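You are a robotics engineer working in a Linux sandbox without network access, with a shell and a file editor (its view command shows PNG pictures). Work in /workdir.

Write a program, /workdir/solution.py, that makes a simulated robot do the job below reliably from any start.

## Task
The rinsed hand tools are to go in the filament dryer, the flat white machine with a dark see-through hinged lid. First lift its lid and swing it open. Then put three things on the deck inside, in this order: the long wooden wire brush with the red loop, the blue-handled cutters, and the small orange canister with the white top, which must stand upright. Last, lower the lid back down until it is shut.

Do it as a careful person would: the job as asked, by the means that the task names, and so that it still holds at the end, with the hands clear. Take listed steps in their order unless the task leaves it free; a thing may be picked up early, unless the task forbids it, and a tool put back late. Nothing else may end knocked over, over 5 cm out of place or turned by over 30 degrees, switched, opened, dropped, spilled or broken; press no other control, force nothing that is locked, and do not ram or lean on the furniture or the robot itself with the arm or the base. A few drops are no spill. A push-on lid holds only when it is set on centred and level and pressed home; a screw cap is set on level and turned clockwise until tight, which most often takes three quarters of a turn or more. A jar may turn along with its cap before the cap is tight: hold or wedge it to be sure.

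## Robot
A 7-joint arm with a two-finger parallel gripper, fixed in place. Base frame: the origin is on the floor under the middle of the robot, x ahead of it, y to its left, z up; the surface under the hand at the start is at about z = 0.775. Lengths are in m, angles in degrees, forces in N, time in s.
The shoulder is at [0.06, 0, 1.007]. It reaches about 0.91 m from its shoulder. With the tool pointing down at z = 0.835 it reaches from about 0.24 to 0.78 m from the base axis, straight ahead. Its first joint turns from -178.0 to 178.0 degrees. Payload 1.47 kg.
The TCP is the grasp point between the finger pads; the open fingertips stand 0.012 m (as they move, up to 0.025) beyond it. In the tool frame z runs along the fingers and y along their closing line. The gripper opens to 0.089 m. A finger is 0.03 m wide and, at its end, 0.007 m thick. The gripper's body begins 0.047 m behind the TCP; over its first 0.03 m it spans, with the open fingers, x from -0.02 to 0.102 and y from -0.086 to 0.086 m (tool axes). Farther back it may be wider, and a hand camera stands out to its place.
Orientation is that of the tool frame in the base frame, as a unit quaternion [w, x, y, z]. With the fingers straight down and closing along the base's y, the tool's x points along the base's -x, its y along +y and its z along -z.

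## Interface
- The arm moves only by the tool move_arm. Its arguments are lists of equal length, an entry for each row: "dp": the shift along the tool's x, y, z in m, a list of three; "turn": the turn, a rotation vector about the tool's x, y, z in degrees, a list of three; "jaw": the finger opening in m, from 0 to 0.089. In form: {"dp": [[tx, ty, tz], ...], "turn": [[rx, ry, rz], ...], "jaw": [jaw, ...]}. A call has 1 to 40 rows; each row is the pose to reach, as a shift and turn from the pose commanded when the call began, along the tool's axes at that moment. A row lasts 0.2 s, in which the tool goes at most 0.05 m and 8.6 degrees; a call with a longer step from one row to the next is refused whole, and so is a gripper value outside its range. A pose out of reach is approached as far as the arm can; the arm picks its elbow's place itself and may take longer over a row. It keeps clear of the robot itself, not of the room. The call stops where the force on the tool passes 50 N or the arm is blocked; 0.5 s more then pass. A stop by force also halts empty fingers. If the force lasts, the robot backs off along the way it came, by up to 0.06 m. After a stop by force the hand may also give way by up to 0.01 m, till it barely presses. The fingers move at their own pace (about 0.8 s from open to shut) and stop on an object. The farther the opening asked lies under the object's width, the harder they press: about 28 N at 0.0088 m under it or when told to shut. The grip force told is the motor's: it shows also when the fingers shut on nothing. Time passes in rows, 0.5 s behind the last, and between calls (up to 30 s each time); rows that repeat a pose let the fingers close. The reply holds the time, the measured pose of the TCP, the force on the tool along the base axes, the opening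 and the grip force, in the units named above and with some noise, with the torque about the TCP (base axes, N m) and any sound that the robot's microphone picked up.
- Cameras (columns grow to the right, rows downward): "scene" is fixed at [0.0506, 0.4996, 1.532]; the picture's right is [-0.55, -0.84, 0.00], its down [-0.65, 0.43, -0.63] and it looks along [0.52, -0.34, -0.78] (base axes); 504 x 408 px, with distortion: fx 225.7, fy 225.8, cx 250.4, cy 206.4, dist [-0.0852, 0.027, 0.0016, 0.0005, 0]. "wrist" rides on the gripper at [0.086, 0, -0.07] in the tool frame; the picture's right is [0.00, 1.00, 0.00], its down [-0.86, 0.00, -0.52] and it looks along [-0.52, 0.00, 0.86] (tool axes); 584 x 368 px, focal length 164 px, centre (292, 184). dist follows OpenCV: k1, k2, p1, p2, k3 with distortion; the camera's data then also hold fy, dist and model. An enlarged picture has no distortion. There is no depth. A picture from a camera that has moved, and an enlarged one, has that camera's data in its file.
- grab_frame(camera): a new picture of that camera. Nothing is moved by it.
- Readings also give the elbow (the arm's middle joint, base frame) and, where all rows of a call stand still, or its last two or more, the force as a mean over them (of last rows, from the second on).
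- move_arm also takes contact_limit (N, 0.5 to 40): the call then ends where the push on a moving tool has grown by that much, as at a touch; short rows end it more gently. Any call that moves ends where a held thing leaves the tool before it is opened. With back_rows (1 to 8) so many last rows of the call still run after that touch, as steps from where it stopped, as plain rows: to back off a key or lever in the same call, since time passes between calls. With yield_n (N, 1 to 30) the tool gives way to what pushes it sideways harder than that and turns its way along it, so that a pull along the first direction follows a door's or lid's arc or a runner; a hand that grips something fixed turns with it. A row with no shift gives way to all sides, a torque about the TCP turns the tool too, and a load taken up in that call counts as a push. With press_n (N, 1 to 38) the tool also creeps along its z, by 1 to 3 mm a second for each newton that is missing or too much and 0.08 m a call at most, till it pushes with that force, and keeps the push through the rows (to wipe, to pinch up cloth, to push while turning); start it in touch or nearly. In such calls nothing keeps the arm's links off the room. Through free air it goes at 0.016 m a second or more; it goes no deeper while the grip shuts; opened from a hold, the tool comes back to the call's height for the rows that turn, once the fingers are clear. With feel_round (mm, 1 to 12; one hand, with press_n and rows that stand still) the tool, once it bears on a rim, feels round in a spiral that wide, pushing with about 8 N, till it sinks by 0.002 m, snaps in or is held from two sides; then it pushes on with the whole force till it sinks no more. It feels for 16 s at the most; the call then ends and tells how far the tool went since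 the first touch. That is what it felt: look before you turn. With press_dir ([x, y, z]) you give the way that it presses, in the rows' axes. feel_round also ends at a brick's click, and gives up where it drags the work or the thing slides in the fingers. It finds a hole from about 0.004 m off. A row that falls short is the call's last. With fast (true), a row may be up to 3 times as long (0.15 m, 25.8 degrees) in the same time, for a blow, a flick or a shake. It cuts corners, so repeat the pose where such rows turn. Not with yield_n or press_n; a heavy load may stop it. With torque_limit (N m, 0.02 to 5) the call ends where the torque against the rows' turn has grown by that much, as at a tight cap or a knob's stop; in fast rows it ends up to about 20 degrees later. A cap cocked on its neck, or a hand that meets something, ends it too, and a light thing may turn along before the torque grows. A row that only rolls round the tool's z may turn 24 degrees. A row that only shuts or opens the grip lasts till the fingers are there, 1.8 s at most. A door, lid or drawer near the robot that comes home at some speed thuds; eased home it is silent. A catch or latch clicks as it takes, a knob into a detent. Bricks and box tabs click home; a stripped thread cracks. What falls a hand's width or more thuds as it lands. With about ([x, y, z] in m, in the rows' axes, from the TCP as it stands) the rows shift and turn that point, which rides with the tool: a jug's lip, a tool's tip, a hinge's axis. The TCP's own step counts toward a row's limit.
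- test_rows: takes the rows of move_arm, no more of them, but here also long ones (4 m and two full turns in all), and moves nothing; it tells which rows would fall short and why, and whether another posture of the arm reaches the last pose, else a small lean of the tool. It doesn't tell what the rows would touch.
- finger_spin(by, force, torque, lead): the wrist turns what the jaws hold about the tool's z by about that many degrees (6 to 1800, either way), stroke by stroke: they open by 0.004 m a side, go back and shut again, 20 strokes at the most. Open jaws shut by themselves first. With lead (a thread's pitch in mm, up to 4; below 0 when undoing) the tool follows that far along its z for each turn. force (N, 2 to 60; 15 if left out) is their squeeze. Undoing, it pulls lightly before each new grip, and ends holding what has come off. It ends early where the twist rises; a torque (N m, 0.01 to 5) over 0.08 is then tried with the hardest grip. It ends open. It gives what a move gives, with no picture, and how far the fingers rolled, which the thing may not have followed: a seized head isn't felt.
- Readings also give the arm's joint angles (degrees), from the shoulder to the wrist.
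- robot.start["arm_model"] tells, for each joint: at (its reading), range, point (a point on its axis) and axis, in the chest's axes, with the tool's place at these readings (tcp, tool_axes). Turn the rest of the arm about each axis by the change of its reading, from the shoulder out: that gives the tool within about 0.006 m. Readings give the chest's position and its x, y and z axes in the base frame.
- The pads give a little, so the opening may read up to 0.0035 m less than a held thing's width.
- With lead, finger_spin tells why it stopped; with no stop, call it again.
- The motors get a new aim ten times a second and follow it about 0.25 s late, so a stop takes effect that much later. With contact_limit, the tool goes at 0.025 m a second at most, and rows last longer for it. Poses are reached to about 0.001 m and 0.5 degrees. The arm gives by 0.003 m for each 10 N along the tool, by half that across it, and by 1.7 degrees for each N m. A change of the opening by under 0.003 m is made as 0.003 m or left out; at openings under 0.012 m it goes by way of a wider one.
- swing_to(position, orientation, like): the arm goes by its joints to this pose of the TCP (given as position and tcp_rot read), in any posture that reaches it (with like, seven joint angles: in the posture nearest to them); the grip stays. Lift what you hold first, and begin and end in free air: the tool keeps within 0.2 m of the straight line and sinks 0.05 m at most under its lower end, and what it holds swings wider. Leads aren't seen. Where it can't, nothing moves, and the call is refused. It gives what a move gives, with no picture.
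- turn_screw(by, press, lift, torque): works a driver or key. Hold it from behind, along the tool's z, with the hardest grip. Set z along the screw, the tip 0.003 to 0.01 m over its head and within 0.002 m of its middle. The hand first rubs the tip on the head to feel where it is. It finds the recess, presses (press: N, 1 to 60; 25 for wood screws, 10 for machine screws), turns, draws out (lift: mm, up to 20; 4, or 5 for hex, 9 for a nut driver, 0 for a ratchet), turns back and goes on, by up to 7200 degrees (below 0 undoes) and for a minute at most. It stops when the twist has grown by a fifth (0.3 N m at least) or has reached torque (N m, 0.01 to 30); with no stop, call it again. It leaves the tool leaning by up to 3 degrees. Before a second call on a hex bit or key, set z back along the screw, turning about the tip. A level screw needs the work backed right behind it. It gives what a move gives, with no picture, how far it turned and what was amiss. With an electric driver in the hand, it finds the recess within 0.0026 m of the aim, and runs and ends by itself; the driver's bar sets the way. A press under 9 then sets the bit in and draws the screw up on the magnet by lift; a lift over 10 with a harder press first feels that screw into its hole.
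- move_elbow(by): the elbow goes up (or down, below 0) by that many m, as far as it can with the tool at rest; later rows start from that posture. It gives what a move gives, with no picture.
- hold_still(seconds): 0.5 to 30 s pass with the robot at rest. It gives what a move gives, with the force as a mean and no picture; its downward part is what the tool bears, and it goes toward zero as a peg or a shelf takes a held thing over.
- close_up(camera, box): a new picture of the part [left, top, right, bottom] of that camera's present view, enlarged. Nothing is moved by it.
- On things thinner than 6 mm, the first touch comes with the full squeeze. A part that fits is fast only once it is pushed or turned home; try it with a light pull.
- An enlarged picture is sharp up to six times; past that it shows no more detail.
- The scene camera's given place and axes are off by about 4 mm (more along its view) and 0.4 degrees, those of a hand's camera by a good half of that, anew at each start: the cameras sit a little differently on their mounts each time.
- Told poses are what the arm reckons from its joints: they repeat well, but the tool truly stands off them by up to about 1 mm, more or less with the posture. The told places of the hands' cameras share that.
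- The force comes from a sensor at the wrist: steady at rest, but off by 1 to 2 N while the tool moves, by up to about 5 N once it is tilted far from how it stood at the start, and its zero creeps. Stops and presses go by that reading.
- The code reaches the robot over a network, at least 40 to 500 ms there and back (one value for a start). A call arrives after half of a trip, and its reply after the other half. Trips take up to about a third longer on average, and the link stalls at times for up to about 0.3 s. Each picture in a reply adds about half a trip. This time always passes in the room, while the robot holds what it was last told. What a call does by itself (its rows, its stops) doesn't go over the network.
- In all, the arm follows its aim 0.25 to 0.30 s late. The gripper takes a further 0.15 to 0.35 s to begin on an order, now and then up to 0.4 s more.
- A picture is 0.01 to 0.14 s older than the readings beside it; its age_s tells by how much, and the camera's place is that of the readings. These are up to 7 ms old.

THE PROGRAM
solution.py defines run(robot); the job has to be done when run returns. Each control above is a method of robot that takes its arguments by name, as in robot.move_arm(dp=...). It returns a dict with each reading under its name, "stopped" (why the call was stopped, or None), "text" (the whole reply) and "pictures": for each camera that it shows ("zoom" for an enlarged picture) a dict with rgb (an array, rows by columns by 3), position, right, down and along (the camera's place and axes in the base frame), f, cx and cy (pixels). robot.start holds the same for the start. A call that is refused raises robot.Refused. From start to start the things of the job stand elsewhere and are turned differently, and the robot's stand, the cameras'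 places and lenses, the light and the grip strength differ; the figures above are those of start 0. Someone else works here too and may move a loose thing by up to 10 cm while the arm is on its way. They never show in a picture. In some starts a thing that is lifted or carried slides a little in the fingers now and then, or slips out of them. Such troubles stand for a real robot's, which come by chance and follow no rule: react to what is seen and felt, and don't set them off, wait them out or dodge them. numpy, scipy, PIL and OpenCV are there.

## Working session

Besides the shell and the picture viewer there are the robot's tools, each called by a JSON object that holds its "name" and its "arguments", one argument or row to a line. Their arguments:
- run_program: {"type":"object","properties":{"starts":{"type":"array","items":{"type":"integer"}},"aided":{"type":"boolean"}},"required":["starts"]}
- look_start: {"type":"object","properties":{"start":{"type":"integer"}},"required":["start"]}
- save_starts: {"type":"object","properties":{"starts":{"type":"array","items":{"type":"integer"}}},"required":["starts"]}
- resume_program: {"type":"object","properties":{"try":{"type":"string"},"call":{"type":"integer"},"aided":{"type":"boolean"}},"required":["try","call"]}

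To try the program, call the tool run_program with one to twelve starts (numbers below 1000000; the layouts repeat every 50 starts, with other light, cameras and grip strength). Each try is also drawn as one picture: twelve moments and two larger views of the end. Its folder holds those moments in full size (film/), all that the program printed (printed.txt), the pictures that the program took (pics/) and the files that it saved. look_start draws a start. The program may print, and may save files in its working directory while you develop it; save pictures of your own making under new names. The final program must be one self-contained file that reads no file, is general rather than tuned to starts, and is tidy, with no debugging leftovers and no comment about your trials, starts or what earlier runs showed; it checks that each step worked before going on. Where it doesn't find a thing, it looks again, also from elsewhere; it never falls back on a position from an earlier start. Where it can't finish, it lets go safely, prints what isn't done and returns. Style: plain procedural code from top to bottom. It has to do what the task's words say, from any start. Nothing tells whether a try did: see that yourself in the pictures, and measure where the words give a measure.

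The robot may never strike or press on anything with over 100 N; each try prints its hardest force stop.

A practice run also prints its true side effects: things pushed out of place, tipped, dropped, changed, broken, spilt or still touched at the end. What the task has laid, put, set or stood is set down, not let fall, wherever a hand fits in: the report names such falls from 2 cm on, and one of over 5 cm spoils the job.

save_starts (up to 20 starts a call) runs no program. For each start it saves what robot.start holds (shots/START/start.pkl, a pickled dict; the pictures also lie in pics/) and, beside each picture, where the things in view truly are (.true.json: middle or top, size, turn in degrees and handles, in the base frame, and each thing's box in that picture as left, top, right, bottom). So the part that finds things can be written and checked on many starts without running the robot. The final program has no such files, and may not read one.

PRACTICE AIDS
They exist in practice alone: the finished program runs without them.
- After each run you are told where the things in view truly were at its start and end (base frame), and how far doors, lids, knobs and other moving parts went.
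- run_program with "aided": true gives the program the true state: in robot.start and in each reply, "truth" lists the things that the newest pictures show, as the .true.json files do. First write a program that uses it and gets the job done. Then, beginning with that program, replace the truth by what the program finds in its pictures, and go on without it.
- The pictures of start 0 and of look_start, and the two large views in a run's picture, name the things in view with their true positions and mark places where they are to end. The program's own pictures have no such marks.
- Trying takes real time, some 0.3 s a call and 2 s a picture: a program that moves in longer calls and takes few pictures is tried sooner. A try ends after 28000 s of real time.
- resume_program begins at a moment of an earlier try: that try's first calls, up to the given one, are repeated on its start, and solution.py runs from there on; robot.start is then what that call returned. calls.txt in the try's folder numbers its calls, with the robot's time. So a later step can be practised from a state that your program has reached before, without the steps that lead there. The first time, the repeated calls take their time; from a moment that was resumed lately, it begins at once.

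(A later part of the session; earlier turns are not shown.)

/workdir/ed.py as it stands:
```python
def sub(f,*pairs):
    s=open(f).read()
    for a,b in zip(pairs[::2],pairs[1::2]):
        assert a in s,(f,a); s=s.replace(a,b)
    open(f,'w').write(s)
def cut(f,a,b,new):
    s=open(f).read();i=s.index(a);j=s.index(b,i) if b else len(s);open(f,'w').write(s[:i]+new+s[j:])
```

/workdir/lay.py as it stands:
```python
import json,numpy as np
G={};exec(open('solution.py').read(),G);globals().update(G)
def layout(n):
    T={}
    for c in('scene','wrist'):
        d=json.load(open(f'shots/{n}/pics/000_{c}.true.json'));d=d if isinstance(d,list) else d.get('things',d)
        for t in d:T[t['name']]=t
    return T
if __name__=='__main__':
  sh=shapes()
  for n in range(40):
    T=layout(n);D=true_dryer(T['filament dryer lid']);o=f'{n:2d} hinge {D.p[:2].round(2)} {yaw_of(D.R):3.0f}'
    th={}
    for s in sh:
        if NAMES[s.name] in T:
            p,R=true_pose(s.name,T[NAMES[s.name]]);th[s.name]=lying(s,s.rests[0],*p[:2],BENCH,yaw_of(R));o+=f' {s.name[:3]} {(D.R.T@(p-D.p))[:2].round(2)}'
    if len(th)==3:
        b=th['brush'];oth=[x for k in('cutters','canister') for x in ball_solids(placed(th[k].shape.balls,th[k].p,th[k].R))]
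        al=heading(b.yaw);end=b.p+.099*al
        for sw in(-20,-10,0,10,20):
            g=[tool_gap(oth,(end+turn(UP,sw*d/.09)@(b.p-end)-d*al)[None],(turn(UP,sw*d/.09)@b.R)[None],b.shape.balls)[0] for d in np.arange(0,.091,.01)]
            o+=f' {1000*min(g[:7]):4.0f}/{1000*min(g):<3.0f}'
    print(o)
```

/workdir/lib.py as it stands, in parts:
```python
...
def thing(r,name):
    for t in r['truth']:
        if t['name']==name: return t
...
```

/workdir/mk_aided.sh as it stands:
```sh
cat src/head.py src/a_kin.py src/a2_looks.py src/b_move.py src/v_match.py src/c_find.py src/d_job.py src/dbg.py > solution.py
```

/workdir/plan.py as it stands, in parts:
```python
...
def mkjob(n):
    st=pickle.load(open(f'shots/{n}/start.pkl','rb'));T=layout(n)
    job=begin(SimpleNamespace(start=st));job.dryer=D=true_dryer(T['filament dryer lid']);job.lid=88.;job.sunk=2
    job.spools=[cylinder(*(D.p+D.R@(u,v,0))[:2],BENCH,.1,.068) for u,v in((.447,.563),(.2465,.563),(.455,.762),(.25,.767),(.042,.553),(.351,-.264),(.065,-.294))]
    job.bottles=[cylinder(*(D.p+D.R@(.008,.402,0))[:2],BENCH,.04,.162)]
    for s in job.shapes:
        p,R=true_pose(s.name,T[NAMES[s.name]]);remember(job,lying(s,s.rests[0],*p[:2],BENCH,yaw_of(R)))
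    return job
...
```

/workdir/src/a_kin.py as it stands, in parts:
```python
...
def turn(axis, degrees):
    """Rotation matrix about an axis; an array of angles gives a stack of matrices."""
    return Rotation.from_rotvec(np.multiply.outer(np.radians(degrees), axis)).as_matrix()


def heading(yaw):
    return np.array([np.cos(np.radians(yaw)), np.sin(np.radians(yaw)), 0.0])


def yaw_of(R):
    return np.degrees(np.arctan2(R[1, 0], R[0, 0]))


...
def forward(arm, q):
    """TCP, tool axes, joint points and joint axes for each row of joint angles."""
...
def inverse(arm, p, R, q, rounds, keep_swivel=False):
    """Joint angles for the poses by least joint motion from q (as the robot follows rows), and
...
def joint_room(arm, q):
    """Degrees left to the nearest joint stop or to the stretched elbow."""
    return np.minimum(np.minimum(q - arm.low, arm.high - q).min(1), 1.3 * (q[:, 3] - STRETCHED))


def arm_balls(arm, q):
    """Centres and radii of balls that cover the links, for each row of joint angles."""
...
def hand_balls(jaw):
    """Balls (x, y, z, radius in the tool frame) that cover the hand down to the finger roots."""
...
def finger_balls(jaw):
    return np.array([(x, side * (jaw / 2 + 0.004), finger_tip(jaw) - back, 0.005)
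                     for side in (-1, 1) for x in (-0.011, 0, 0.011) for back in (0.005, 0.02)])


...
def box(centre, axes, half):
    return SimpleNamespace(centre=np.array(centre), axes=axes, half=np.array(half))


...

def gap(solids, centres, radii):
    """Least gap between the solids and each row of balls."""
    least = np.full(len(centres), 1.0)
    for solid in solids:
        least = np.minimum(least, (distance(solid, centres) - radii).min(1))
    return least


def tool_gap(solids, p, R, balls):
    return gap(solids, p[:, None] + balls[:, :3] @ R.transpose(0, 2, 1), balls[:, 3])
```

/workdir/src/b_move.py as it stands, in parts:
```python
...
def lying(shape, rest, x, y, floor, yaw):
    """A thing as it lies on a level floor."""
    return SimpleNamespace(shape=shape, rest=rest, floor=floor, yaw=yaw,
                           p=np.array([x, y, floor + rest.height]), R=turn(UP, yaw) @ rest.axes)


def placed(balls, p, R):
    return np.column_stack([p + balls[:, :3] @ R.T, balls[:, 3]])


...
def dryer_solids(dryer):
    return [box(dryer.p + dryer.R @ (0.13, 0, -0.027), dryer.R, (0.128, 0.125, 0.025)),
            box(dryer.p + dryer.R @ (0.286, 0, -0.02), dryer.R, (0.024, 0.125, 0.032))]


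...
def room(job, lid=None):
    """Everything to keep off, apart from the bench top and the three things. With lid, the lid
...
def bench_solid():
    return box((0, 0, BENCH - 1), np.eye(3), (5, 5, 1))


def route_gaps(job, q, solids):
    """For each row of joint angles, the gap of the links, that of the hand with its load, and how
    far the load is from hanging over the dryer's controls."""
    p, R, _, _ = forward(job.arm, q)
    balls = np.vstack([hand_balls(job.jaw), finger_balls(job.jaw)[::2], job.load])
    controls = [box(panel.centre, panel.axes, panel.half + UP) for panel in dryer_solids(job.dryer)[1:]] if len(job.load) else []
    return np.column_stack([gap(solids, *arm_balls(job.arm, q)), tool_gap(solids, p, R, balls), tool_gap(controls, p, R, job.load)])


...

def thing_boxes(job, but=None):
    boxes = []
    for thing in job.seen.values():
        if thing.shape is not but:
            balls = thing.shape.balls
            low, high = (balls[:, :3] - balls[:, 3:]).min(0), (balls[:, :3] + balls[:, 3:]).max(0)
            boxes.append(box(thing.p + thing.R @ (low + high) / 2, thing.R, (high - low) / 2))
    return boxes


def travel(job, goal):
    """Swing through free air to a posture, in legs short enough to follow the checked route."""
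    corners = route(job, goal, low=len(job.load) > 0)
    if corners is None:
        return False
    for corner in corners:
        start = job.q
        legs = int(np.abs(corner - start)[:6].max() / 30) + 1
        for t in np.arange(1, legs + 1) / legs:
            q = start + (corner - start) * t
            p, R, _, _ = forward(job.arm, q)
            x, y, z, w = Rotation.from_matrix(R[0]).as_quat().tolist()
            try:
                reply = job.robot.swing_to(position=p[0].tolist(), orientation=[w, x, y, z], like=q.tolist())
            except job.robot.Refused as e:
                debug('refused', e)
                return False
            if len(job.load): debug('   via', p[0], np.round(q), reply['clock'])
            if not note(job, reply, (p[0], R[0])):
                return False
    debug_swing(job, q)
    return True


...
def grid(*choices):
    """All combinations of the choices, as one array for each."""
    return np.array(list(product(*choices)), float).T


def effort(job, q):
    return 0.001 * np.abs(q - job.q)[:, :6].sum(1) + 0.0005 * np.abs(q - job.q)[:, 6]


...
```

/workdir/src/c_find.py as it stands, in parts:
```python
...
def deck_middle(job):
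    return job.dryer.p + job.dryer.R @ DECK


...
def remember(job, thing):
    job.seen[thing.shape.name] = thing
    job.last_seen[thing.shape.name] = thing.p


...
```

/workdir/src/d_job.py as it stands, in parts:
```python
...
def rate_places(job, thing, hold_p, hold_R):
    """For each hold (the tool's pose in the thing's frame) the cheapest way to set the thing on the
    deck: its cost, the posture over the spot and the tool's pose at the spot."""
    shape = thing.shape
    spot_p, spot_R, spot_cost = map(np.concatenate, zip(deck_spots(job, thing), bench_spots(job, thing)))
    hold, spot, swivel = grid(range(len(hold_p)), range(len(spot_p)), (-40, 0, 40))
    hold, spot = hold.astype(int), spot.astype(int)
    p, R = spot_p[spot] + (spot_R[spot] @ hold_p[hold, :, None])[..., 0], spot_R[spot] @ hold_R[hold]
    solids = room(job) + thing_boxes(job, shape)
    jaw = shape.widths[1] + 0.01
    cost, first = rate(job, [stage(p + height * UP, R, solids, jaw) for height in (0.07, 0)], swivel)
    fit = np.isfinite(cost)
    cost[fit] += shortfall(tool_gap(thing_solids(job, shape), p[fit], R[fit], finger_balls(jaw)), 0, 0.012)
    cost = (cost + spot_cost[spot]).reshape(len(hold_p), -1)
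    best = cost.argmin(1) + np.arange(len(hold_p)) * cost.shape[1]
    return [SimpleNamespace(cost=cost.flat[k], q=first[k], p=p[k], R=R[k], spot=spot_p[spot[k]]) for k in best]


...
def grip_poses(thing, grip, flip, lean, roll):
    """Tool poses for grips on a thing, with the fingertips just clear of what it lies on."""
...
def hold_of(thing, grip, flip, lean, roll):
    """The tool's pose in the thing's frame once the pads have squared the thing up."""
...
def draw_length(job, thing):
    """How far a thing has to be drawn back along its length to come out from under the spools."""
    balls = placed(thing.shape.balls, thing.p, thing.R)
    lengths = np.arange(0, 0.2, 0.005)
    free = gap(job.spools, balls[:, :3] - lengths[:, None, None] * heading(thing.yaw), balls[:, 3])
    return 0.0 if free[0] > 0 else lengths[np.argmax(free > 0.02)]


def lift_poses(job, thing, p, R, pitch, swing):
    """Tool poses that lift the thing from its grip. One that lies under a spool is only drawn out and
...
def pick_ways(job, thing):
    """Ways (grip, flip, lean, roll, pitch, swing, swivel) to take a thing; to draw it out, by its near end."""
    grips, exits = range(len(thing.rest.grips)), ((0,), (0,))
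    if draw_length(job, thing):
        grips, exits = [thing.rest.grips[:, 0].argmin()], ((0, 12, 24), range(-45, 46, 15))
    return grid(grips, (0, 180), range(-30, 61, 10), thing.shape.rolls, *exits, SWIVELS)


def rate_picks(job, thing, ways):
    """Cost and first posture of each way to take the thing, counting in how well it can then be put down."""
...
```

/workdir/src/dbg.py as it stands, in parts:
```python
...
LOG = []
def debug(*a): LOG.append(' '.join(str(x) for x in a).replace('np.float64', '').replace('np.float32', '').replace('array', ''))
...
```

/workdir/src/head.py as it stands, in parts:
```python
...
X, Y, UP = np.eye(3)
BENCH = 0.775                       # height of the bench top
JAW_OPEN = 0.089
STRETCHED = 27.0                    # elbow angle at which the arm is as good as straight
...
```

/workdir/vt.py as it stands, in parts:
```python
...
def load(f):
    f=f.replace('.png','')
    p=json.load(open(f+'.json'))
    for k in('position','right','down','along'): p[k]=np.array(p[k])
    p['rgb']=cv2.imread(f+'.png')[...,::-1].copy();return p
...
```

```bash
cd /workdir; python3 -c "
import pickle
s=pickle.load(open('shots/0/start.pkl','rb'));print(s['arm_model']['range'])"; grep -h -A8 "^place" runs/018_start5[1-3]/log.txt | grep -E "place |via" | cut -c1-140 | head -60; grep -c . runs/018_start51/calls.txt; tail -2 runs/018_start51/calls.txt | cut -c1-200; ls -la --time-style=full-iso runs/018_start*/log.txt
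```

```text
[[-175.0, 175.0], [-116.0, 118.0], [-175.0, 175.0], [-3.0, 181.0], [-175.0, 175.0], [-95.0, 178.0], [-175.0, 175.0]]
place 0.00019333940910578804 [ 49.0074  20.2521   0.      97.0228 -19.3389  86.3778 143.9463] [0.    0.    0.008]
   via [0.3954 0.6654 0.9017] [ 90.  53. -47.  72.  58.  52. -52.] 172.6
   via [0.442  0.6415 0.9313] [ 87.  44. -38.  79.  37.  36. -16.] 174.4
   via [0.3284 0.6026 0.9196] [ 94.  32. -31.  92.   4.  44.  39.] 176.8
   via [0.2524 0.5478 0.9313] [104.  21. -27. 104. -25.  53.  92.] 178.9
   via [0.3673 0.4307 0.9204] [ 77.  21. -14. 101. -22.  70. 118.] 180.5
   via [0.427  0.3003 0.9313] [ 49.  20.   0.  97. -19.  86. 144.] 182.1
place 1.2469648872597956 [ 43.688   19.463    0.      99.7583 -22.413   63.6439 103.3747] [ 0.06  -0.02   0.005]
   via [0.2569 0.418  0.8969] [100.  17. -33. 109.  -4.  72. 141.] 217.1
   via [0.4291 0.3307 0.9284] [ 74.  14. -27. 108. -13.  68. 118.] 219.7
   via [0.5102 0.3312 0.9284] [ 44.  19.   0. 100. -22.  64. 103.] 221.3
place 0.9027462062364826 [   2.1482   42.3787   40.       71.5862  -11.4672  101.1104 -149.6135] [ 0.03  -0.07   0.026]
   via [0.3669 0.6112 0.8899] [ 75.  36. -11.  85.  -9.  45.  49.] 256.8
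   via [0.3892 0.6648 0.929 ] [67. 37. -4. 83.  4. 30. -1.] 259.0
   via [0.2441 0.6539 0.8993] [ 56.  34.  19.  89.   7.  42. -42.] 260.9
   via [0.0903 0.6172 0.929 ] [ 46.  32.  40.  94.  12.  54. -84.] 262.8
   via [0.332  0.4998 0.9223] [  24.   37.   41.   83.   -0.   77. -117.] 264.5
   via [0.4984 0.2718 0.929 ] [   2.   42.   40.   72.  -11.  101. -150.] 267.0
place 0.003740572470997904 [ 49.1314  20.2127   0.      97.4639 -19.3335  86.0018 144.09  ] [-0.    -0.     0.008]
   via [0.4004 0.6686 0.9046] [ 94.  63. -64.  65.  69.  63. -42.] 126.2
   via [0.4346 0.6429 0.9289] [ 98.  53. -55.  77.  42.  42.   3.] 128.0
   via [0.388  0.5966 0.9078] [ 99.  42. -45.  86.  19.  46.  36.] 129.4
   via [0.3403 0.5506 0.9005] [100.  33. -38.  95.  -2.  51.  68.] 130.8
   via [0.3006 0.5111 0.9111] [102.  23. -31. 104. -22.  56.  99.] 132.3
   via [0.3814 0.4086 0.9093] [ 75.  22. -14. 101. -21.  71. 122.] 133.7
   via [0.4256 0.3008 0.9289] [ 49.  20.   0.  97. -19.  86. 144.] 135.0
place 1.058666902017547 [36.4712 20.035   0.     97.9398  0.0032 62.0321 70.4888] [ 0.06  -0.02   0.005]
   via [0.3259 0.5153 0.9253] [ 71.  23. -10.  94.   5.  64.  75.] 189.1
   via [0.4222 0.4165 0.9253] [ 51.  18.  -3. 101.   1.  61.  47.] 191.2
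   via [0.5139 0.3356 0.9253] [36. 20.  0. 98.  0. 62. 70.] 192.5
place 0.9167140285937554 [31.0075 31.4415  0.     78.3553  3.5852 89.8997  9.8994] [ 0.05  -0.07   0.026]
   via [0.3915 0.4548 0.8982] [ 58.  34.   1.  80. -14.  82. -36.] 224.0
   via [0.4605 0.3733 0.9112] [ 45.  35.   1.  76.  -5.  89. -13.] 225.2
   via [0.5103 0.2887 0.929 ] [31. 31.  0. 78.  4. 90. 10.] 227.3
place 0.09344803011443752 [ 39.4086  33.3522   0.      78.2256 -22.7484  88.6351 134.0225] [0.01  0.    0.008]
   via [0.3452 0.6678 0.8991] [ 79.  40. -17.  80.  23.  40. -25.] 117.0
   via [0.3112 0.7008 0.9289] [ 85.  40. -18.  80.   1.  33.  21.] 118.8
   via [0.4122 0.4888 0.9289] [ 79.  24. -18.  98. -27.  55.  92.] 121.0
   via [0.4947 0.3867 0.9253] [ 59.  29.  -9.  88. -25.  72. 113.] 123.0
   via [0.5412 0.2725 0.9289] [ 39.  33.   0.  78. -23.  89. 134.] 124.3
place 2.22088095003253 [  53.8642   41.6808  -40.       73.3317   26.3871   74.0973 -131.4881] [ 0.06  -0.02   0.005]
   via [0.3918 0.5087 0.8421] [ 90.  43. -44.  90.  32.  61.  16.] 158.2
   via [0.5136 0.3364 0.9253] [ 69.  25. -39.  97.  17.  64. -78.] 160.8
   via [0.6232 0.298  0.9253] [  54.   42.  -40.   73.   26.   74. -131.] 162.7
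place 0.7705104687214066 [ 42.9592  37.5444   0.      72.9489 -20.6036 103.9888 149.1558] [-0.03   0.04   0.026]
   via [0.303  0.5498 0.8585] [ 82.  42.  -4.  79. -35.  76. 123.] 198.2
   via [0.3792 0.4589 0.929 ] [ 71.  40.  -5.  71. -28.  95. 131.] 199.4
   via [0.4854 0.2719 0.929 ] [ 43.  38.   0.  73. -21. 104. 149.] 200.9
150
149 329.7 s swing_to
150 330.1 s grab_frame
-rw-r--r-- 1 agent agent 12045 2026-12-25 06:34:06.323541522 +0000 runs/018_start50/log.txt
-rw-r--r-- 1 agent agent 15148 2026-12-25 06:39:13.270413467 +0000 runs/018_start51/log.txt
-rw-r--r-- 1 agent agent 14271 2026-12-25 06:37:40.720174973 +0000 runs/018_start52/log.txt
-rw-r--r-- 1 agent agent 12824 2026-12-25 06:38:21.512905032 +0000 runs/018_start53/log.txt
-rw-r--r-- 1 agent agent 15254 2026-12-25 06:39:04.502378729 +0000 runs/018_start55/log.txt
-rw-r--r-- 1 agent agent 13400 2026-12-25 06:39:22.865099255 +0000 runs/018_start56/log.txt
-rw-r--r-- 1 agent agent 15070 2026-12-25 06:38:25.528092452 +0000 runs/018_start58/log.txt
-rw-r--r-- 1 agent agent 14100 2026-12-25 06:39:36.616747175 +0000 runs/018_start60/log.txt
-rw-r--r-- 1 agent agent 16654 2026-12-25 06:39:46.761529561 +0000 runs/018_start65/log.txt
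-rw-r--r-- 1 agent agent 13909 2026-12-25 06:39:12.073723428 +0000 runs/018_start67/log.txt
-rw-r--r-- 1 agent agent 14490 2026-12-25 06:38:20.512564901 +0000 runs/018_start71/log.txt
-rw-r--r-- 1 agent agent 12900 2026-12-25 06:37:51.328989781 +0000 runs/018_start89/log.txt
```

View /workdir/runs/018_start50/film.png

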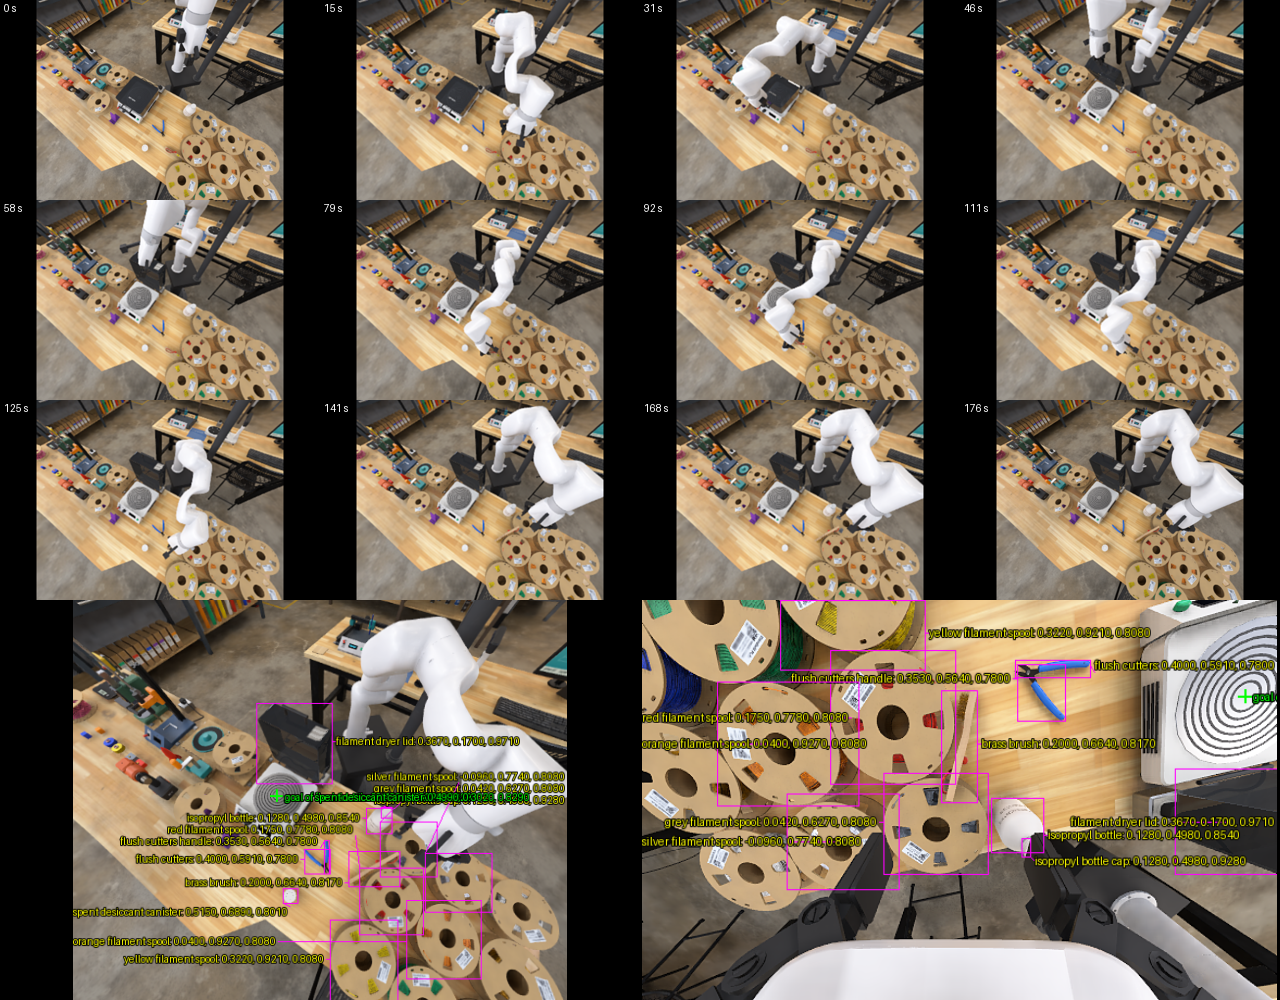

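```bash
cd /workdir; cp -r src src_018; cat > e1.py <<'EOF'
from ed import *
f='src/b_move.py'
cut(f,'def route_gaps','def thing_boxes','''def route_lack(job, q, goal):
    """By how much each route (rows of joint angles) comes too near: the links to the room, the hand
    with its load to the room, and the load to hanging over the dryer's controls or the spools."""
    flat = np.vstack([job.q, goal, q.reshape(-1, 7)])
    p, R, _, _ = forward(job.arm, flat)
    solids = room(job) + thing_boxes(job) + [bench_solid()]
    balls = np.vstack([hand_balls(job.jaw), finger_balls(job.jaw)[::2], job.load])
    gaps = [gap(solids, *arm_balls(job.arm, flat)), tool_gap(solids, p, R, balls), np.ones(len(flat))]
    if len(job.load):
        gaps[2] = tool_gap([column(solid) for solid in dryer_solids(job.dryer)[1:] + job.spools], p, R, job.load)
    gaps = np.column_stack(gaps)
    wanted = np.minimum((0.035, 0.025, 0.015), gaps[:2].min(0) - 0.002)
    return np.maximum(wanted - gaps[2:], 0).reshape(len(q), -1)


def joint_length(corners):
    return np.linalg.norm(np.diff(corners, axis=1) * (1, 1, 0.7, 1, 0.5, 0.7, 0.2), axis=2).sum(1)


def route(job, goal):
    """Joint waypoints to the goal posture that keep the arm, the hand and its load clear, or None."""
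    t = np.linspace(0, 1, 9)[1:, None]
    middle = np.array([job.q + (goal - job.q) / 3, goal - (goal - job.q) / 3])
    spread, random = np.full((2, 7), 14.0), np.random.default_rng(0)
    tries = middle[None]
    for generation in range(9):
        tries = np.clip(tries, job.arm.low + 4, job.arm.high - 4)
        tries[..., 3] = np.maximum(tries[..., 3], STRETCHED + 4)
        corners = np.concatenate([np.tile(job.q, (len(tries), 1, 1)), tries, np.tile(goal, (len(tries), 1, 1))], 1)
        lack = route_lack(job, corners[:, :-1, None] + np.diff(corners, axis=1)[:, :, None] * t, goal)
        order = np.argsort(joint_length(corners) + 2000 * lack.sum(1) + 20000 * lack.max(1))
        best, worst_lack = tries[order[0]], lack[order[0]].max()
        if worst_lack < 0.001 and (generation == 0 or generation >= 4):
            break
        if generation:
            middle, spread = tries[order[:12]].mean(0), tries[order[:12]].std(0) + 2
        tries = np.vstack([best[None], middle + spread * random.standard_normal((120, 2, 7))])
    if worst_lack > 0.012:
        return None
    return [*best, goal] if generation else [goal]


def level_route(job, goal):
    """Joint waypoints that carry the load level and low to the goal posture, or None. The line is
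    bowed and raised no more than need be, and the hand and the elbow turn early, evenly or late."""
    (p0, p1), (R0, R1), _, _ = forward(job.arm, [job.q, goal])
    axis = np.cross(R0 @ R1[2], UP)
    tilt = np.degrees(np.arccos(np.clip(R0[2] @ R1[2], -1, 1)))
    axis /= np.linalg.norm(axis) + 1e-12
    spin = yaw_of(R1 @ R0.T @ turn(axis, -tilt))
    aside = np.cross(UP, p1 - p0) / (np.linalg.norm((p1 - p0)[:2]) + 1e-9)
    spins, bow, rise, hand_pace, elbow_pace = grid((spin, spin - np.copysign(360, spin)), np.arange(-4, 5) * 0.03,
                                                   (0, 0.025, 0.06), (0.5, 1, 2), (0.5, 1, 2))
    q, fit = [np.tile(job.q, (len(spins), 1))], np.ones(len(spins), bool)
    for t in np.linspace(0, 1, 17)[1:]:
        p = p0 + (p1 - p0) * t + np.sin(np.pi * t) * (bow[:, None] * aside + rise[:, None] * UP)
        R = turn(UP, spins * t ** hand_pace) @ turn(axis, tilt * t ** hand_pace) @ R0
        guess = q[-1].copy()
        guess[:, 2] = job.q[2] + (goal - job.q)[2] * t ** elbow_pace
        posture, reached = inverse(job.arm, p, R, guess, 5, keep_swivel=True)
        fit &= reached & (joint_room(job.arm, posture) > 2)
        q.append(posture)
    fit &= np.abs(q[-1] - goal).max(1) < 5
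    if not fit.any():
        return None
    q = np.stack(q, 1)[fit]
    lack = route_lack(job, q, goal)
    best = np.argmin(joint_length(q) + (500 * np.abs(bow) + 1000 * rise)[fit] + 2000 * lack.sum(1) + 20000 * lack.max(1))
    debug('level', spins[fit][best].round(), bow[fit][best], rise[fit][best], hand_pace[fit][best], elbow_pace[fit][best], lack[best].max())
    return list(q[best, 2::2]) if lack[best].max() < 0.012 else None


''')
sub(f,'corners = route(job, goal, low=len(job.load) > 0)','corners = (level_route(job, goal) if len(job.load) else None) or route(job, goal)')
sub('src/a_kin.py','def gap(solids','''def column(solid):
    """An upright solid with the air above it."""
    return box(solid.centre, solid.axes, np.r_[solid.half[:-1], 1])


def gap(solids''')
sub('src/d_job.py','''    cost = (cost + spot_cost[spot]).reshape(len(hold_p), -1)''','''    cost = (cost + spot_cost[spot] + (effort(job, first) if len(job.load) else 0)).reshape(len(hold_p), -1)''')
EOF
python3 e1.py; sh mk_aided.sh
cat > carry.py <<'EOF'
"""offline: carries for each saved layout"""
from plan import *
def simpick(job,thing):
    ways=pick_ways(job,thing);cost,first=rate_picks(job,thing,ways);k=cost.argmin();way=ways[:,k,None];q=first[k][None]
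    p,R=grip_poses(thing,*way[:4]);q=inverse(job.arm,p,R,q,8)[0]
    for p,R in lift_poses(job,thing,p,R,*way[4:6]):q=inverse(job.arm,p,R,q,8)[0]
    job.q=q[0];hp,hR=hold_of(thing,*way[:4]);job.jaw=0;del job.seen[thing.shape.name]
    job.load=placed(thing.shape.balls,-hR[0].T@hp[0],hR[0].T);return hp,hR,cost[k]
if __name__=='__main__':
 for n in map(int,sys.argv[1:]):
    job=mkjob(n);job.bench_points=np.array([t.p for t in job.seen.values()]+[deck_middle(job)]);b=job.seen['brush'];w,c=best(job,b);L=draw_length(job,b);al=heading(b.yaw);end=b.p+.099*al
    p=end+turn(UP,w[5])@(b.p-end)-L*al;remember(job,lying(b.shape,b.rest,*p[:2],BENCH,b.yaw+w[5]));o=f'{n:2d}'
    for s in job.shapes:
        th=job.seen[s.name];hp,hR,c=simpick(job,th);pl,=rate_places(job,th,hp,hR);LOG.clear();t=time.time();r=level_route(job,pl.q);t=time.time()-t
        o+=f' | {s.name[:3]} c{c:.1f} {"ok" if r else "NONE"} '+' '.join(x[:6] for x in ''.join(LOG).split()[1:])
        Rt=pl.R@hR[0].T;job.load=np.zeros((0,4));job.jaw=JAW_OPEN;remember(job,lying(s,s.rests[0],*pl.spot[:2],deck_middle(job)[2],yaw_of(Rt)))
    print(o,f'{t:.1f}s',flush=True)
EOF
export OMP_NUM_THREADS=1; (python3 carry.py $(seq 0 2 19) > c0.txt & python3 carry.py $(seq 1 2 19) > c1.txt; wait); sort -n c0.txt c1.txt
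```

```text
 0 | bru c1.2 ok -225.0 -0.09 0.0 1.0 0.5 0.0 | cut c1.3 ok 19.0 -0.03 0.0 0.5 1.0 0.0 | can c1.2 ok -135.0 -0.03 0.0 1.0 0.5 0.0 0.4s
 1 | bru c0.7 ok 45.0 -0.03 0.0 2.0 0.5 7.1478 | cut c1.2 ok -37.0 0.03 0.0 1.0 1.0 0.0 | can c0.3 ok -75.0 -0.03 0.0 1.0 0.5 0.0 1.0s
 2 | bru c0.7 ok 45.0 -0.03 0.0 2.0 0.5 7.1478 | cut c1.6 ok -203.0 0.0 0.0 1.0 2.0 0.0 | can c0.2 ok -60.0 0.0 0.0 1.0 2.0 0.0 0.6s
 3 | bru c0.3 ok -195.0 -0.06 0.0 1.0 0.5 0.0 | cut c2.0 ok 183.0 0.0 0.06 0.5 0.5 0.0 | can c0.6 ok -120.0 0.0 0.0 1.0 0.5 0.0 0.5s
 4 | bru c0.1 ok -45.0 0.0 0.0 1.0 2.0 0.0 | cut c1.4 NONE -242.0 -0.12 0.0 0.5 0.5 0.0355 | can c0.6 ok 60.0 0.0 0.0 0.5 0.5 0.0 0.5s
 5 | bru c0.4 ok -225.0 -0.06 0.0 0.5 1.0 0.0 | cut c1.3 ok 70.0 0.0 0.0 1.0 0.5 0.0 | can c0.5 ok -165.0 -0.06 0.0 1.0 0.5 0.0 0.4s
 6 | bru c0.8 NONE -225.0 -0.12 0.06 1.0 0.5 0.0197 | cut c1.5 NONE -143.0 -0.12 0.0 0.5 0.5 0.0265 | can c0.7 NONE -195.0 0.03 0.06 1.0 0.5 0.0264 0.3s
 7 | bru c0.2 ok -225.0 -0.06 0.0 0.5 0.5 0.0 | cut c1.2 ok -89.0 -0.03 0.0 1.0 2.0 0.0 | can c0.6 ok -120.0 -0.06 0.0 1.0 0.5 0.0 0.5s
 8 | bru c0.8 ok -225.0 -0.09 0.025 1.0 0.5 0.0010 | cut c1.5 ok -99.0 0.0 0.0 1.0 2.0 0.0 | can c0.5 ok -120.0 0.0 0.0 1.0 2.0 0.0 0.5s
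 9 | bru c0.5 ok -225.0 -0.09 0.06 1.0 0.5 0.0 | cut c0.8 ok -78.0 -0.03 0.0 1.0 0.5 0.0 | can c1.1 ok -180.0 -0.06 0.06 2.0 0.5 0.0 0.5s
10 | bru c0.1 ok -45.0 0.0 0.0 1.0 2.0 0.0 | cut c1.1 ok -33.0 0.0 0.0 0.5 0.5 0.0 | can c0.7 ok -135.0 -0.03 0.0 1.0 2.0 0.0 0.5s
11 | bru c0.5 ok -225.0 -0.09 0.06 1.0 0.5 0.0 | cut c0.8 ok 221.0 0.0 0.0 0.5 2.0 0.0 | can c0.8 ok -90.0 -0.03 0.0 1.0 0.5 0.0 0.6s
12 | bru c0.2 ok -225.0 -0.06 0.0 0.5 0.5 0.0 | cut c1.0 ok 142.0 0.03 0.0 2.0 2.0 0.0 | can c0.7 ok -150.0 -0.03 0.0 1.0 0.5 0.0 0.4s
13 | bru c0.1 ok -45.0 0.0 0.0 1.0 2.0 0.0 | cut c1.3 ok -42.0 0.0 0.0 1.0 0.5 0.0 | can c0.7 ok -135.0 -0.03 0.0 1.0 0.5 0.0 0.4s
14 | bru c0.3 ok -180.0 -0.03 0.0 1.0 0.5 0.0 | cut c1.2 ok 94.0 0.03 0.0 0.5 0.5 0.0005 | can c0.8 ok -165.0 0.0 0.0 1.0 0.5 0.0 0.4s
15 | bru c0.4 ok -225.0 -0.06 0.0 0.5 1.0 0.0 | cut c1.6 ok 17.0 0.06 0.0 0.5 2.0 0.0 | can c0.3 ok 45.0 0.0 0.0 1.0 0.5 0.0 0.5s
16 | bru c0.1 ok -60.0 -0.03 0.0 0.5 0.5 0.0 | cut c1.1 ok -15.0 -0.06 0.0 0.5 2.0 0.0 | can c0.9 ok -135.0 -0.06 0.0 1.0 0.5 0.0 0.4s
17 | bru c0.2 ok -195.0 -0.03 0.0 0.5 0.5 0.0 | cut c0.9 ok 43.0 -0.03 0.0 2.0 0.5 2.6896 | can c0.5 ok -270.0 0.0 0.06 0.5 0.5 0.0115 0.6s
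18 | bru c0.8 ok -60.0 -0.03 0.0 1.0 0.5 0.0 | cut c1.7 ok -133.0 0.03 0.0 1.0 2.0 0.0 | can c0.7 ok -90.0 0.0 0.0 1.0 2.0 0.0 0.5s
19 | bru c0.1 ok -45.0 0.0 0.0 1.0 0.5 0.0 | cut c1.5 ok 84.0 0.0 0.0 1.0 2.0 0.0 | can c0.8 ok -120.0 -0.06 0.0 1.0 0.5 0.0 0.5s
```

```bash
cd /workdir; cat > c6.py <<'EOF'
from carry import *
import lay
G=lay.G
orig=G['route_lack']
def spy(job,q,goal):
    l=orig(job,q,goal);k=l.max(1).argmin();print('n',len(q),'from',job.q.round(),'to',goal.round());print((l[k].reshape(-1,3).T*1000).round());return l
G['route_lack']=spy
for n in (6,4):
    job=mkjob(n);job.bench_points=np.array([t.p for t in job.seen.values()]+[deck_middle(job)]);b=job.seen['brush'];w,c=best(job,b);L=draw_length(job,b);al=heading(b.yaw);end=b.p+.099*al
    p=end+turn(UP,w[5])@(b.p-end)-L*al;remember(job,lying(b.shape,b.rest,*p[:2],BENCH,b.yaw+w[5]));print(n,job.dryer.p,yaw_of(job.dryer.R))
    for s in job.shapes:
        th=job.seen[s.name];hp,hR,c=simpick(job,th);pl,=rate_places(job,th,hp,hR);r=level_route(job,pl.q);print(pl.cost,forward(job.arm,[job.q,pl.q])[0])
        Rt=pl.R@hR[0].T;job.load=np.zeros((0,4));job.jaw=JAW_OPEN;remember(job,lying(s,s.rests[0],*pl.spot[:2],deck_middle(job)[2],yaw_of(Rt)))
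EOF
python3 c6.py
```

```text
6 [0.371 0.172 0.827] 45.00000000000001
n 69 from [  85.   76.  -80.   57.  112.  100. -103.] to [ 47.  28.   0.  89. -26.  94. 142.]
[[ 0.  0.  0.  0.  0. 20.  0.  0.  0.  0.  0.  0.  0.  0.  0.  0.  0.]
 [ 0.  0.  0.  0.  0.  0.  0.  0.  0.  0.  0.  0.  0.  0.  0.  0.  0.]
 [ 0.  0.  0.  0.  0.  0.  0.  0.  0.  0.  0.  0.  0.  0.  0.  0.  0.]]
0.4660835484514606 [[0.351  0.6673 0.8883]
 [0.4629 0.2689 0.9283]]
n 217 from [ 80.  74. -80.  49.  80.  86. -78.] to [ 35.  19.   0. 100. -11.  58.  75.]
[[ 0.  0.  0.  0.  0.  0.  0.  0.  0.  0.  0.  0.  0.  0.  0.  0.  0.]
 [ 0.  0.  0.  0.  0.  0.  0.  0.  0.  0.  0.  0.  0.  0.  0.  0.  0.]
 [ 0.  0.  0. 21. 27.  0.  0.  2.  0.  0.  0.  0.  0.  0.  0.  0.  0.]]
1.2548239419530474 [[0.4869 0.5953 0.8892]
 [0.5479 0.2992 0.9293]]
n 48 from [ 67.  22.   0. 112.  63.  23. -88.] to [ 50.  21.   0.  98. -22.  95. 150.]
[[ 0.  0.  0. 26.  8.  0.  0.  0.  0.  0.  0.  0.  0.  0.  0.  0.  0.]
 [ 0.  0.  0.  0.  0.  0.  0.  0.  0.  0.  0.  0.  0.  0.  0.  0.  0.]
 [ 0.  0.  0.  0.  0.  0.  0.  0.  0.  7.  0.  0.  0.  0.  0.  0.  0.]]
0.5459772576612447 [[0.286  0.595  0.889 ]
 [0.4064 0.2639 0.929 ]]
4 [ 0.334 -0.19   0.827] 0.0
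n 243 from [ 25.  46.   0.  63. -18.  80. 119.] to [-15.   7.   0. 115. -18.  69. 129.]
[[0. 0. 0. 0. 0. 0. 0. 0. 0. 0. 0. 0. 0. 0. 0. 0. 0.]
 [0. 0. 0. 0. 0. 0. 0. 0. 0. 0. 0. 0. 0. 0. 0. 0. 0.]
 [0. 0. 0. 0. 0. 0. 0. 0. 0. 0. 0. 0. 0. 0. 0. 0. 0.]]
0.1463155690836205 [[ 0.669   0.1985  0.8886]
 [ 0.4778 -0.1762  0.9286]]
n 243 from [ 19.  54. -40.  60.  43.  75. -85.] to [-29.  18.   0. 100.  -6.  71. 149.]
[[ 0.  0.  0.  0.  0.  0.  0.  0.  0.  0.  0.  0.  0.  0.  0.  0.  0.]
 [ 0.  0.  0.  0.  0.  0.  0.  0.  0.  0.  0.  0.  0.  0.  0.  0.  0.]
 [ 0.  0.  9. 22. 16. 36. 16.  0.  0.  0.  0.  0.  0.  0.  0.  0.  0.]]
1.5601532729949432 [[ 0.7529  0.0066  0.8872]
 [ 0.5033 -0.2697  0.9272]]
n 243 from [ 22.  14.  -0. 115.   9.  43. -45.] to [ -28.   17.    0.  101.    6.   71. -150.]
[[0. 0. 0. 0. 0. 0. 0. 0. 0. 0. 0. 0. 0. 0. 0. 0. 0.]
 [0. 0. 0. 0. 0. 0. 0. 0. 0. 0. 0. 0. 0. 0. 0. 0. 0.]
 [0. 0. 0. 0. 0. 0. 0. 0. 0. 0. 0. 0. 0. 0. 0. 0. 0.]]
0.7192206977054088 [[ 0.56   0.215  0.889]
 [ 0.524 -0.22   0.929]]
```

```bash
cd /workdir; cat > e1.py <<'EOF'
from ed import *
f='src/b_move.py'
cut(f,'def route_lack','def joint_length','''def rate_routes(job, q, goal):
    """Cost of coming near things on each route (rows of joint angles), and by how much it comes too
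    near at worst. It also costs when the load hangs over the dryer's controls or the spools."""
    flat = np.vstack([job.q, goal, q.reshape(-1, 7)])
    p, R, _, _ = forward(job.arm, flat)
    solids = room(job) + thing_boxes(job) + [bench_solid()]
    balls = np.vstack([hand_balls(job.jaw), finger_balls(job.jaw)[::2], job.load])
    beneath = dryer_solids(job.dryer)[1:] + job.spools if len(job.load) else []
    gaps = np.column_stack([gap(solids, *arm_balls(job.arm, flat)), tool_gap(solids, p, R, balls),
                            tool_gap([column(solid) for solid in beneath], p, R, job.load)])
    wanted = np.minimum((0.035, 0.025, 0.015), gaps[:2].min(0) - 0.002)
    lack = np.maximum(wanted - gaps[2:], 0).reshape(len(q), -1, 3)
    worst = lack[..., :2].max((1, 2))
    return 2000 * lack.sum((1, 2)) + 20000 * worst, worst


''')
sub(f,'''        lack = route_lack(job, corners[:, :-1, None] + np.diff(corners, axis=1)[:, :, None] * t, goal)
        order = np.argsort(joint_length(corners) + 2000 * lack.sum(1) + 20000 * lack.max(1))
        best, worst_lack = tries[order[0]], lack[order[0]].max()''','''        cost, lack = rate_routes(job, corners[:, :-1, None] + np.diff(corners, axis=1)[:, :, None] * t, goal)
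        order = np.argsort(cost + joint_length(corners))
        best, worst_lack = tries[order[0]], lack[order[0]]''',
'''    lack = route_lack(job, q, goal)
    best = np.argmin(joint_length(q) + (500 * np.abs(bow) + 1000 * rise)[fit] + 2000 * lack.sum(1) + 20000 * lack.max(1))''',
'''    cost, lack = rate_routes(job, q, goal)
    best = np.argmin(cost + joint_length(q) + (500 * np.abs(bow) + 1000 * rise)[fit])''',
'lack[best].max())','round(lack[best], 3), cost[best].round())','if lack[best].max() < 0.012','if lack[best] < 0.012',
'np.arange(-4, 5) * 0.03','np.arange(-6, 7) * 0.03','(0, 0.025, 0.06), (0.5, 1, 2), (0.5, 1, 2))','(0, 0.025, 0.06), (0.6, 1, 2), (0.5, 1, 2, 4))')
sub('src/d_job.py','(effort(job, first) if len','(2 * effort(job, first) if len')
EOF
python3 e1.py; sh mk_aided.sh;export OMP_NUM_THREADS=1; (python3 carry.py $(seq 0 2 39) > c0.txt & python3 carry.py $(seq 1 2 39) > c1.txt; wait); sort -n c0.txt c1.txt
```

```text
 0 | bru c1.2 ok -225.0 -0.09 0.0 1.0 0.5 0.0 0.0 | cut c1.3 ok 19.0 0.0 0.0 2.0 1.0 0.0 9.0 | can c1.2 ok -135.0 -0.03 0.0 0.6 1.0 0.0 0.0 0.9s
 1 | bru c0.7 ok 45.0 -0.03 0.0 2.0 0.5 0.0 0.0 | cut c1.2 ok -37.0 0.0 0.0 0.6 4.0 0.0 1.0 | can c0.3 ok -75.0 0.0 0.0 1.0 1.0 0.0 6.0 0.9s
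 2 | bru c0.7 ok 45.0 -0.03 0.0 2.0 0.5 0.0 0.0 | cut c1.6 ok -203.0 0.0 0.0 1.0 4.0 0.0 0.0 | can c0.2 ok -60.0 0.0 0.0 1.0 4.0 0.0 0.0 0.8s
 3 | bru c0.3 ok -195.0 -0.03 0.0 0.6 0.5 0.0 1.0 | cut c2.0 ok 183.0 0.0 0.06 0.6 1.0 0.0 20.0 | can c0.6 ok -120.0 0.0 0.0 1.0 0.5 0.0 0.0 0.9s
 4 | bru c0.1 ok -45.0 0.0 0.0 1.0 4.0 0.0 0.0 | cut c1.4 ok -242.0 -0.18 0.0 0.6 0.5 0.0 30.0 | can c0.6 ok 60.0 0.0 0.0 0.6 4.0 0.0 0.0 1.0s
 5 | bru c0.4 ok -225.0 -0.06 0.0 0.6 0.5 0.0 0.0 | cut c1.3 ok 70.0 0.0 0.0 1.0 0.5 0.0 0.0 | can c0.5 ok -165.0 -0.03 0.0 0.6 1.0 0.0 12.0 0.9s
 6 | bru c0.8 ok -225.0 0.12 0.025 1.0 0.5 0.0 334.0 | cut c1.5 ok -143.0 -0.15 0.025 2.0 0.5 0.0 18.0 | can c0.7 NONE -195.0 0.03 0.06 1.0 0.5 0.026 605.0 0.4s
 7 | bru c0.2 ok -225.0 -0.06 0.0 0.6 0.5 0.0 0.0 | cut c1.2 ok -89.0 -0.03 0.0 1.0 2.0 0.0 0.0 | can c0.6 ok -120.0 -0.06 0.0 1.0 0.5 0.0 0.0 0.9s
 8 | bru c0.8 ok -225.0 -0.03 0.06 2.0 0.5 0.0 92.0 | cut c1.5 ok -99.0 0.0 0.0 1.0 2.0 0.0 0.0 | can c0.5 ok -120.0 0.0 0.0 1.0 4.0 0.0 0.0 0.9s
 9 | bru c0.5 ok 45.0 -0.03 0.0 2.0 0.5 0.0 0.0 | cut c1.1 ok -168.0 0.0 0.0 1.0 4.0 0.0 0.0 | can c1.0 ok -150.0 -0.09 0.0 0.6 0.5 0.0 0.0 0.9s
10 | bru c0.1 ok -45.0 0.0 0.0 1.0 4.0 0.0 0.0 | cut c1.1 ok -33.0 0.0 0.0 0.6 0.5 0.0 0.0 | can c0.7 ok -135.0 -0.03 0.0 1.0 4.0 0.0 0.0 0.9s
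11 | bru c0.5 ok 45.0 -0.03 0.0 2.0 0.5 0.0 0.0 | cut c1.1 ok 131.0 0.0 0.0 0.6 0.5 0.0 0.0 | can c0.3 ok -195.0 -0.03 0.0 0.6 0.5 0.0 7.0 0.8s
12 | bru c0.2 ok -225.0 -0.06 0.0 0.6 0.5 0.0 0.0 | cut c1.0 ok 157.0 0.03 0.0 1.0 0.5 0.0 0.0 | can c0.7 ok -150.0 0.0 0.0 1.0 0.5 0.0 12.0 0.7s
13 | bru c0.1 ok -45.0 0.0 0.0 1.0 4.0 0.0 0.0 | cut c1.3 ok -42.0 0.0 0.0 0.6 1.0 0.0 0.0 | can c0.7 ok -165.0 0.0 0.0 1.0 2.0 0.0 13.0 0.7s
14 | bru c0.3 ok -180.0 0.0 0.0 0.6 0.5 0.0 13.0 | cut c1.2 ok 94.0 0.03 0.0 0.6 0.5 0.001 21.0 | can c0.8 ok -180.0 0.0 0.0 0.6 1.0 0.0 0.0 0.8s
15 | bru c0.4 ok -225.0 -0.06 0.0 0.6 0.5 0.0 0.0 | cut c1.6 ok 17.0 0.06 0.0 0.6 4.0 0.0 0.0 | can c0.3 ok 45.0 0.0 0.0 0.6 0.5 0.0 0.0 0.8s
16 | bru c0.1 ok -60.0 0.0 0.0 0.6 0.5 0.0 5.0 | cut c1.1 ok -15.0 -0.03 0.0 0.6 4.0 0.0 10.0 | can c0.9 ok -165.0 -0.06 0.0 0.6 1.0 0.0 0.0 0.9s
17 | bru c0.2 ok -195.0 -0.03 0.0 0.6 0.5 0.0 0.0 | cut c0.9 ok 43.0 -0.03 0.0 2.0 1.0 0.0 0.0 | can c0.5 ok -270.0 0.15 0.06 1.0 1.0 0.0 58.0 0.9s
18 | bru c0.8 ok -60.0 0.0 0.0 0.6 1.0 0.0 5.0 | cut c1.7 ok -133.0 0.03 0.0 1.0 2.0 0.0 0.0 | can c0.7 ok -90.0 0.0 0.0 1.0 4.0 0.0 0.0 0.9s
19 | bru c0.1 ok -45.0 0.0 0.0 1.0 0.5 0.0 0.0 | cut c1.5 ok 84.0 0.0 0.0 1.0 4.0 0.0 0.0 | can c0.8 ok -120.0 -0.06 0.0 1.0 0.5 0.0 0.0 1.0s
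20 | bru c0.3 ok -240.0 -0.06 0.0 0.6 0.5 0.0 9.0 | cut c1.4 ok 106.0 0.0 0.0 2.0 0.5 0.0 0.0 | can c0.5 ok -180.0 0.0 0.0 1.0 0.5 0.0 0.0 0.7s
21 | bru c0.4 ok -225.0 -0.06 0.0 0.6 0.5 0.0 0.0 | cut c1.3 ok -110.0 -0.03 0.0 0.6 2.0 0.0 0.0 | can c0.9 ok -180.0 -0.03 0.0 0.6 1.0 0.0 0.0 0.8s
22 | bru c0.3 ok -240.0 -0.06 0.0 0.6 0.5 0.0 9.0 | cut c1.2 ok 100.0 -0.03 0.0 0.6 0.5 0.0 0.0 | can c0.7 ok -150.0 -0.06 0.0 0.6 0.5 0.0 0.0 0.9s
23 | bru c0.1 ok -195.0 -0.03 0.0 0.6 0.5 0.0 0.0 | cut c1.2 ok 99.0 -0.06 0.0 0.6 2.0 0.0 0.0 | can c0.7 ok -150.0 -0.03 0.0 0.6 0.5 0.0 0.0 0.9s
24 | bru c0.1 ok -45.0 0.0 0.0 1.0 4.0 0.0 0.0 | cut c1.1 ok -91.0 0.0 0.0 0.6 1.0 0.0 0.0 | can c0.7 ok -120.0 -0.06 0.0 1.0 4.0 0.0 0.0 1.0s
25 | bru c0.1 ok -255.0 -0.06 0.0 0.6 0.5 0.0 12.0 | cut c1.1 ok 152.0 0.0 0.0 0.6 2.0 0.0 9.0 | can c0.5 ok -150.0 -0.06 0.0 0.6 0.5 0.0 0.0 1.0s
26 | bru c0.7 ok 45.0 -0.03 0.0 2.0 0.5 0.0 0.0 | cut c1.3 ok 39.0 0.0 0.0 1.0 0.5 0.0 0.0 | can c0.5 ok -150.0 -0.06 0.0 0.6 0.5 0.0 0.0 1.0s
27 | bru c1.1 ok -225.0 -0.06 0.0 0.6 0.5 0.0 0.0 | cut c1.8 ok -286.0 0.15 0.06 1.0 1.0 0.0 669.0 | can c1.6 ok -105.0 -0.06 0.0 0.6 0.5 0.0 0.0 0.8s
28 | bru c0.2 ok -225.0 -0.06 0.0 0.6 0.5 0.0 0.0 | cut c0.8 ok -24.0 -0.12 0.0 0.6 1.0 0.0 0.0 | can c0.7 ok 0.0 0.0 0.0 2.0 0.5 0.0 0.0 0.9s
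29 | bru c0.5 ok 45.0 -0.03 0.0 2.0 0.5 0.0 0.0 | cut c1.1 ok -145.0 0.0 0.0 1.0 4.0 0.0 0.0 | can c1.0 ok -150.0 -0.06 0.0 0.6 1.0 0.0 0.0 0.9s
30 | bru c0.3 ok -180.0 0.0 0.0 0.6 0.5 0.0 20.0 | cut c1.9 ok -167.0 -0.03 0.0 0.6 2.0 0.0 0.0 | can c0.6 ok -60.0 0.0 0.0 0.6 1.0 0.0 0.0 0.8s
31 | bru c1.2 ok -225.0 -0.09 0.06 1.0 0.5 0.0 0.0 | cut c1.4 ok 76.0 0.0 0.0 2.0 0.5 0.0 0.0 | can c0.6 ok -195.0 0.0 0.0 0.6 0.5 0.0 0.0 1.0s
32 | bru c0.2 ok -180.0 0.0 0.0 0.6 0.5 0.0 4.0 | cut c0.8 ok 182.0 -0.03 0.0 0.6 2.0 0.0 0.0 | can c0.6 ok -120.0 0.0 0.0 1.0 0.5 0.0 0.0 1.0s
33 | bru c0.1 ok -45.0 0.0 0.0 1.0 4.0 0.0 0.0 | cut c1.3 ok -39.0 -0.12 0.0 0.6 0.5 0.0 22.0 | can c0.7 ok -195.0 0.0 0.0 0.6 0.5 0.0 0.0 1.1s
34 | bru c0.4 ok -225.0 -0.06 0.0 0.6 0.5 0.0 0.0 | cut c1.6 ok -184.0 -0.09 0.0 1.0 0.5 0.0 17.0 | can c0.3 ok 45.0 0.0 0.0 0.6 0.5 0.0 0.0 0.9s
35 | bru c2.2 ok -240.0 -0.03 0.06 2.0 0.5 0.0 120.0 | cut c1.2 ok -122.0 0.0 0.0 1.0 2.0 0.0 0.0 | can c0.6 ok -90.0 0.0 0.0 1.0 1.0 0.0 0.0 1.0s
36 | bru c1.2 ok -225.0 -0.09 0.0 1.0 0.5 0.0 0.0 | cut c2.3 ok -103.0 -0.18 0.0 0.6 0.5 0.0 9.0 | can c0.6 ok -75.0 0.0 0.0 1.0 4.0 0.0 0.0 0.9s
37 | bru c0.1 ok -45.0 0.0 0.0 1.0 4.0 0.0 0.0 | cut c1.1 ok -72.0 0.0 0.0 0.6 1.0 0.0 0.0 | can c0.7 ok -135.0 0.0 0.0 1.0 4.0 0.0 0.0 1.0s
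38 | bru c0.2 ok -210.0 -0.03 0.0 0.6 0.5 0.0 6.0 | cut c1.6 ok 83.0 -0.09 0.0 0.6 0.5 0.0 0.0 | can c0.5 ok -285.0 0.15 0.06 1.0 1.0 0.0 150.0 0.9s
39 | bru c0.4 ok -225.0 -0.06 0.0 0.6 0.5 0.0 0.0 | cut c1.3 ok 12.0 0.0 0.0 2.0 4.0 0.0 0.0 | can c0.9 ok -180.0 -0.03 0.0 0.6 1.0 0.0 0.0 0.8s
```

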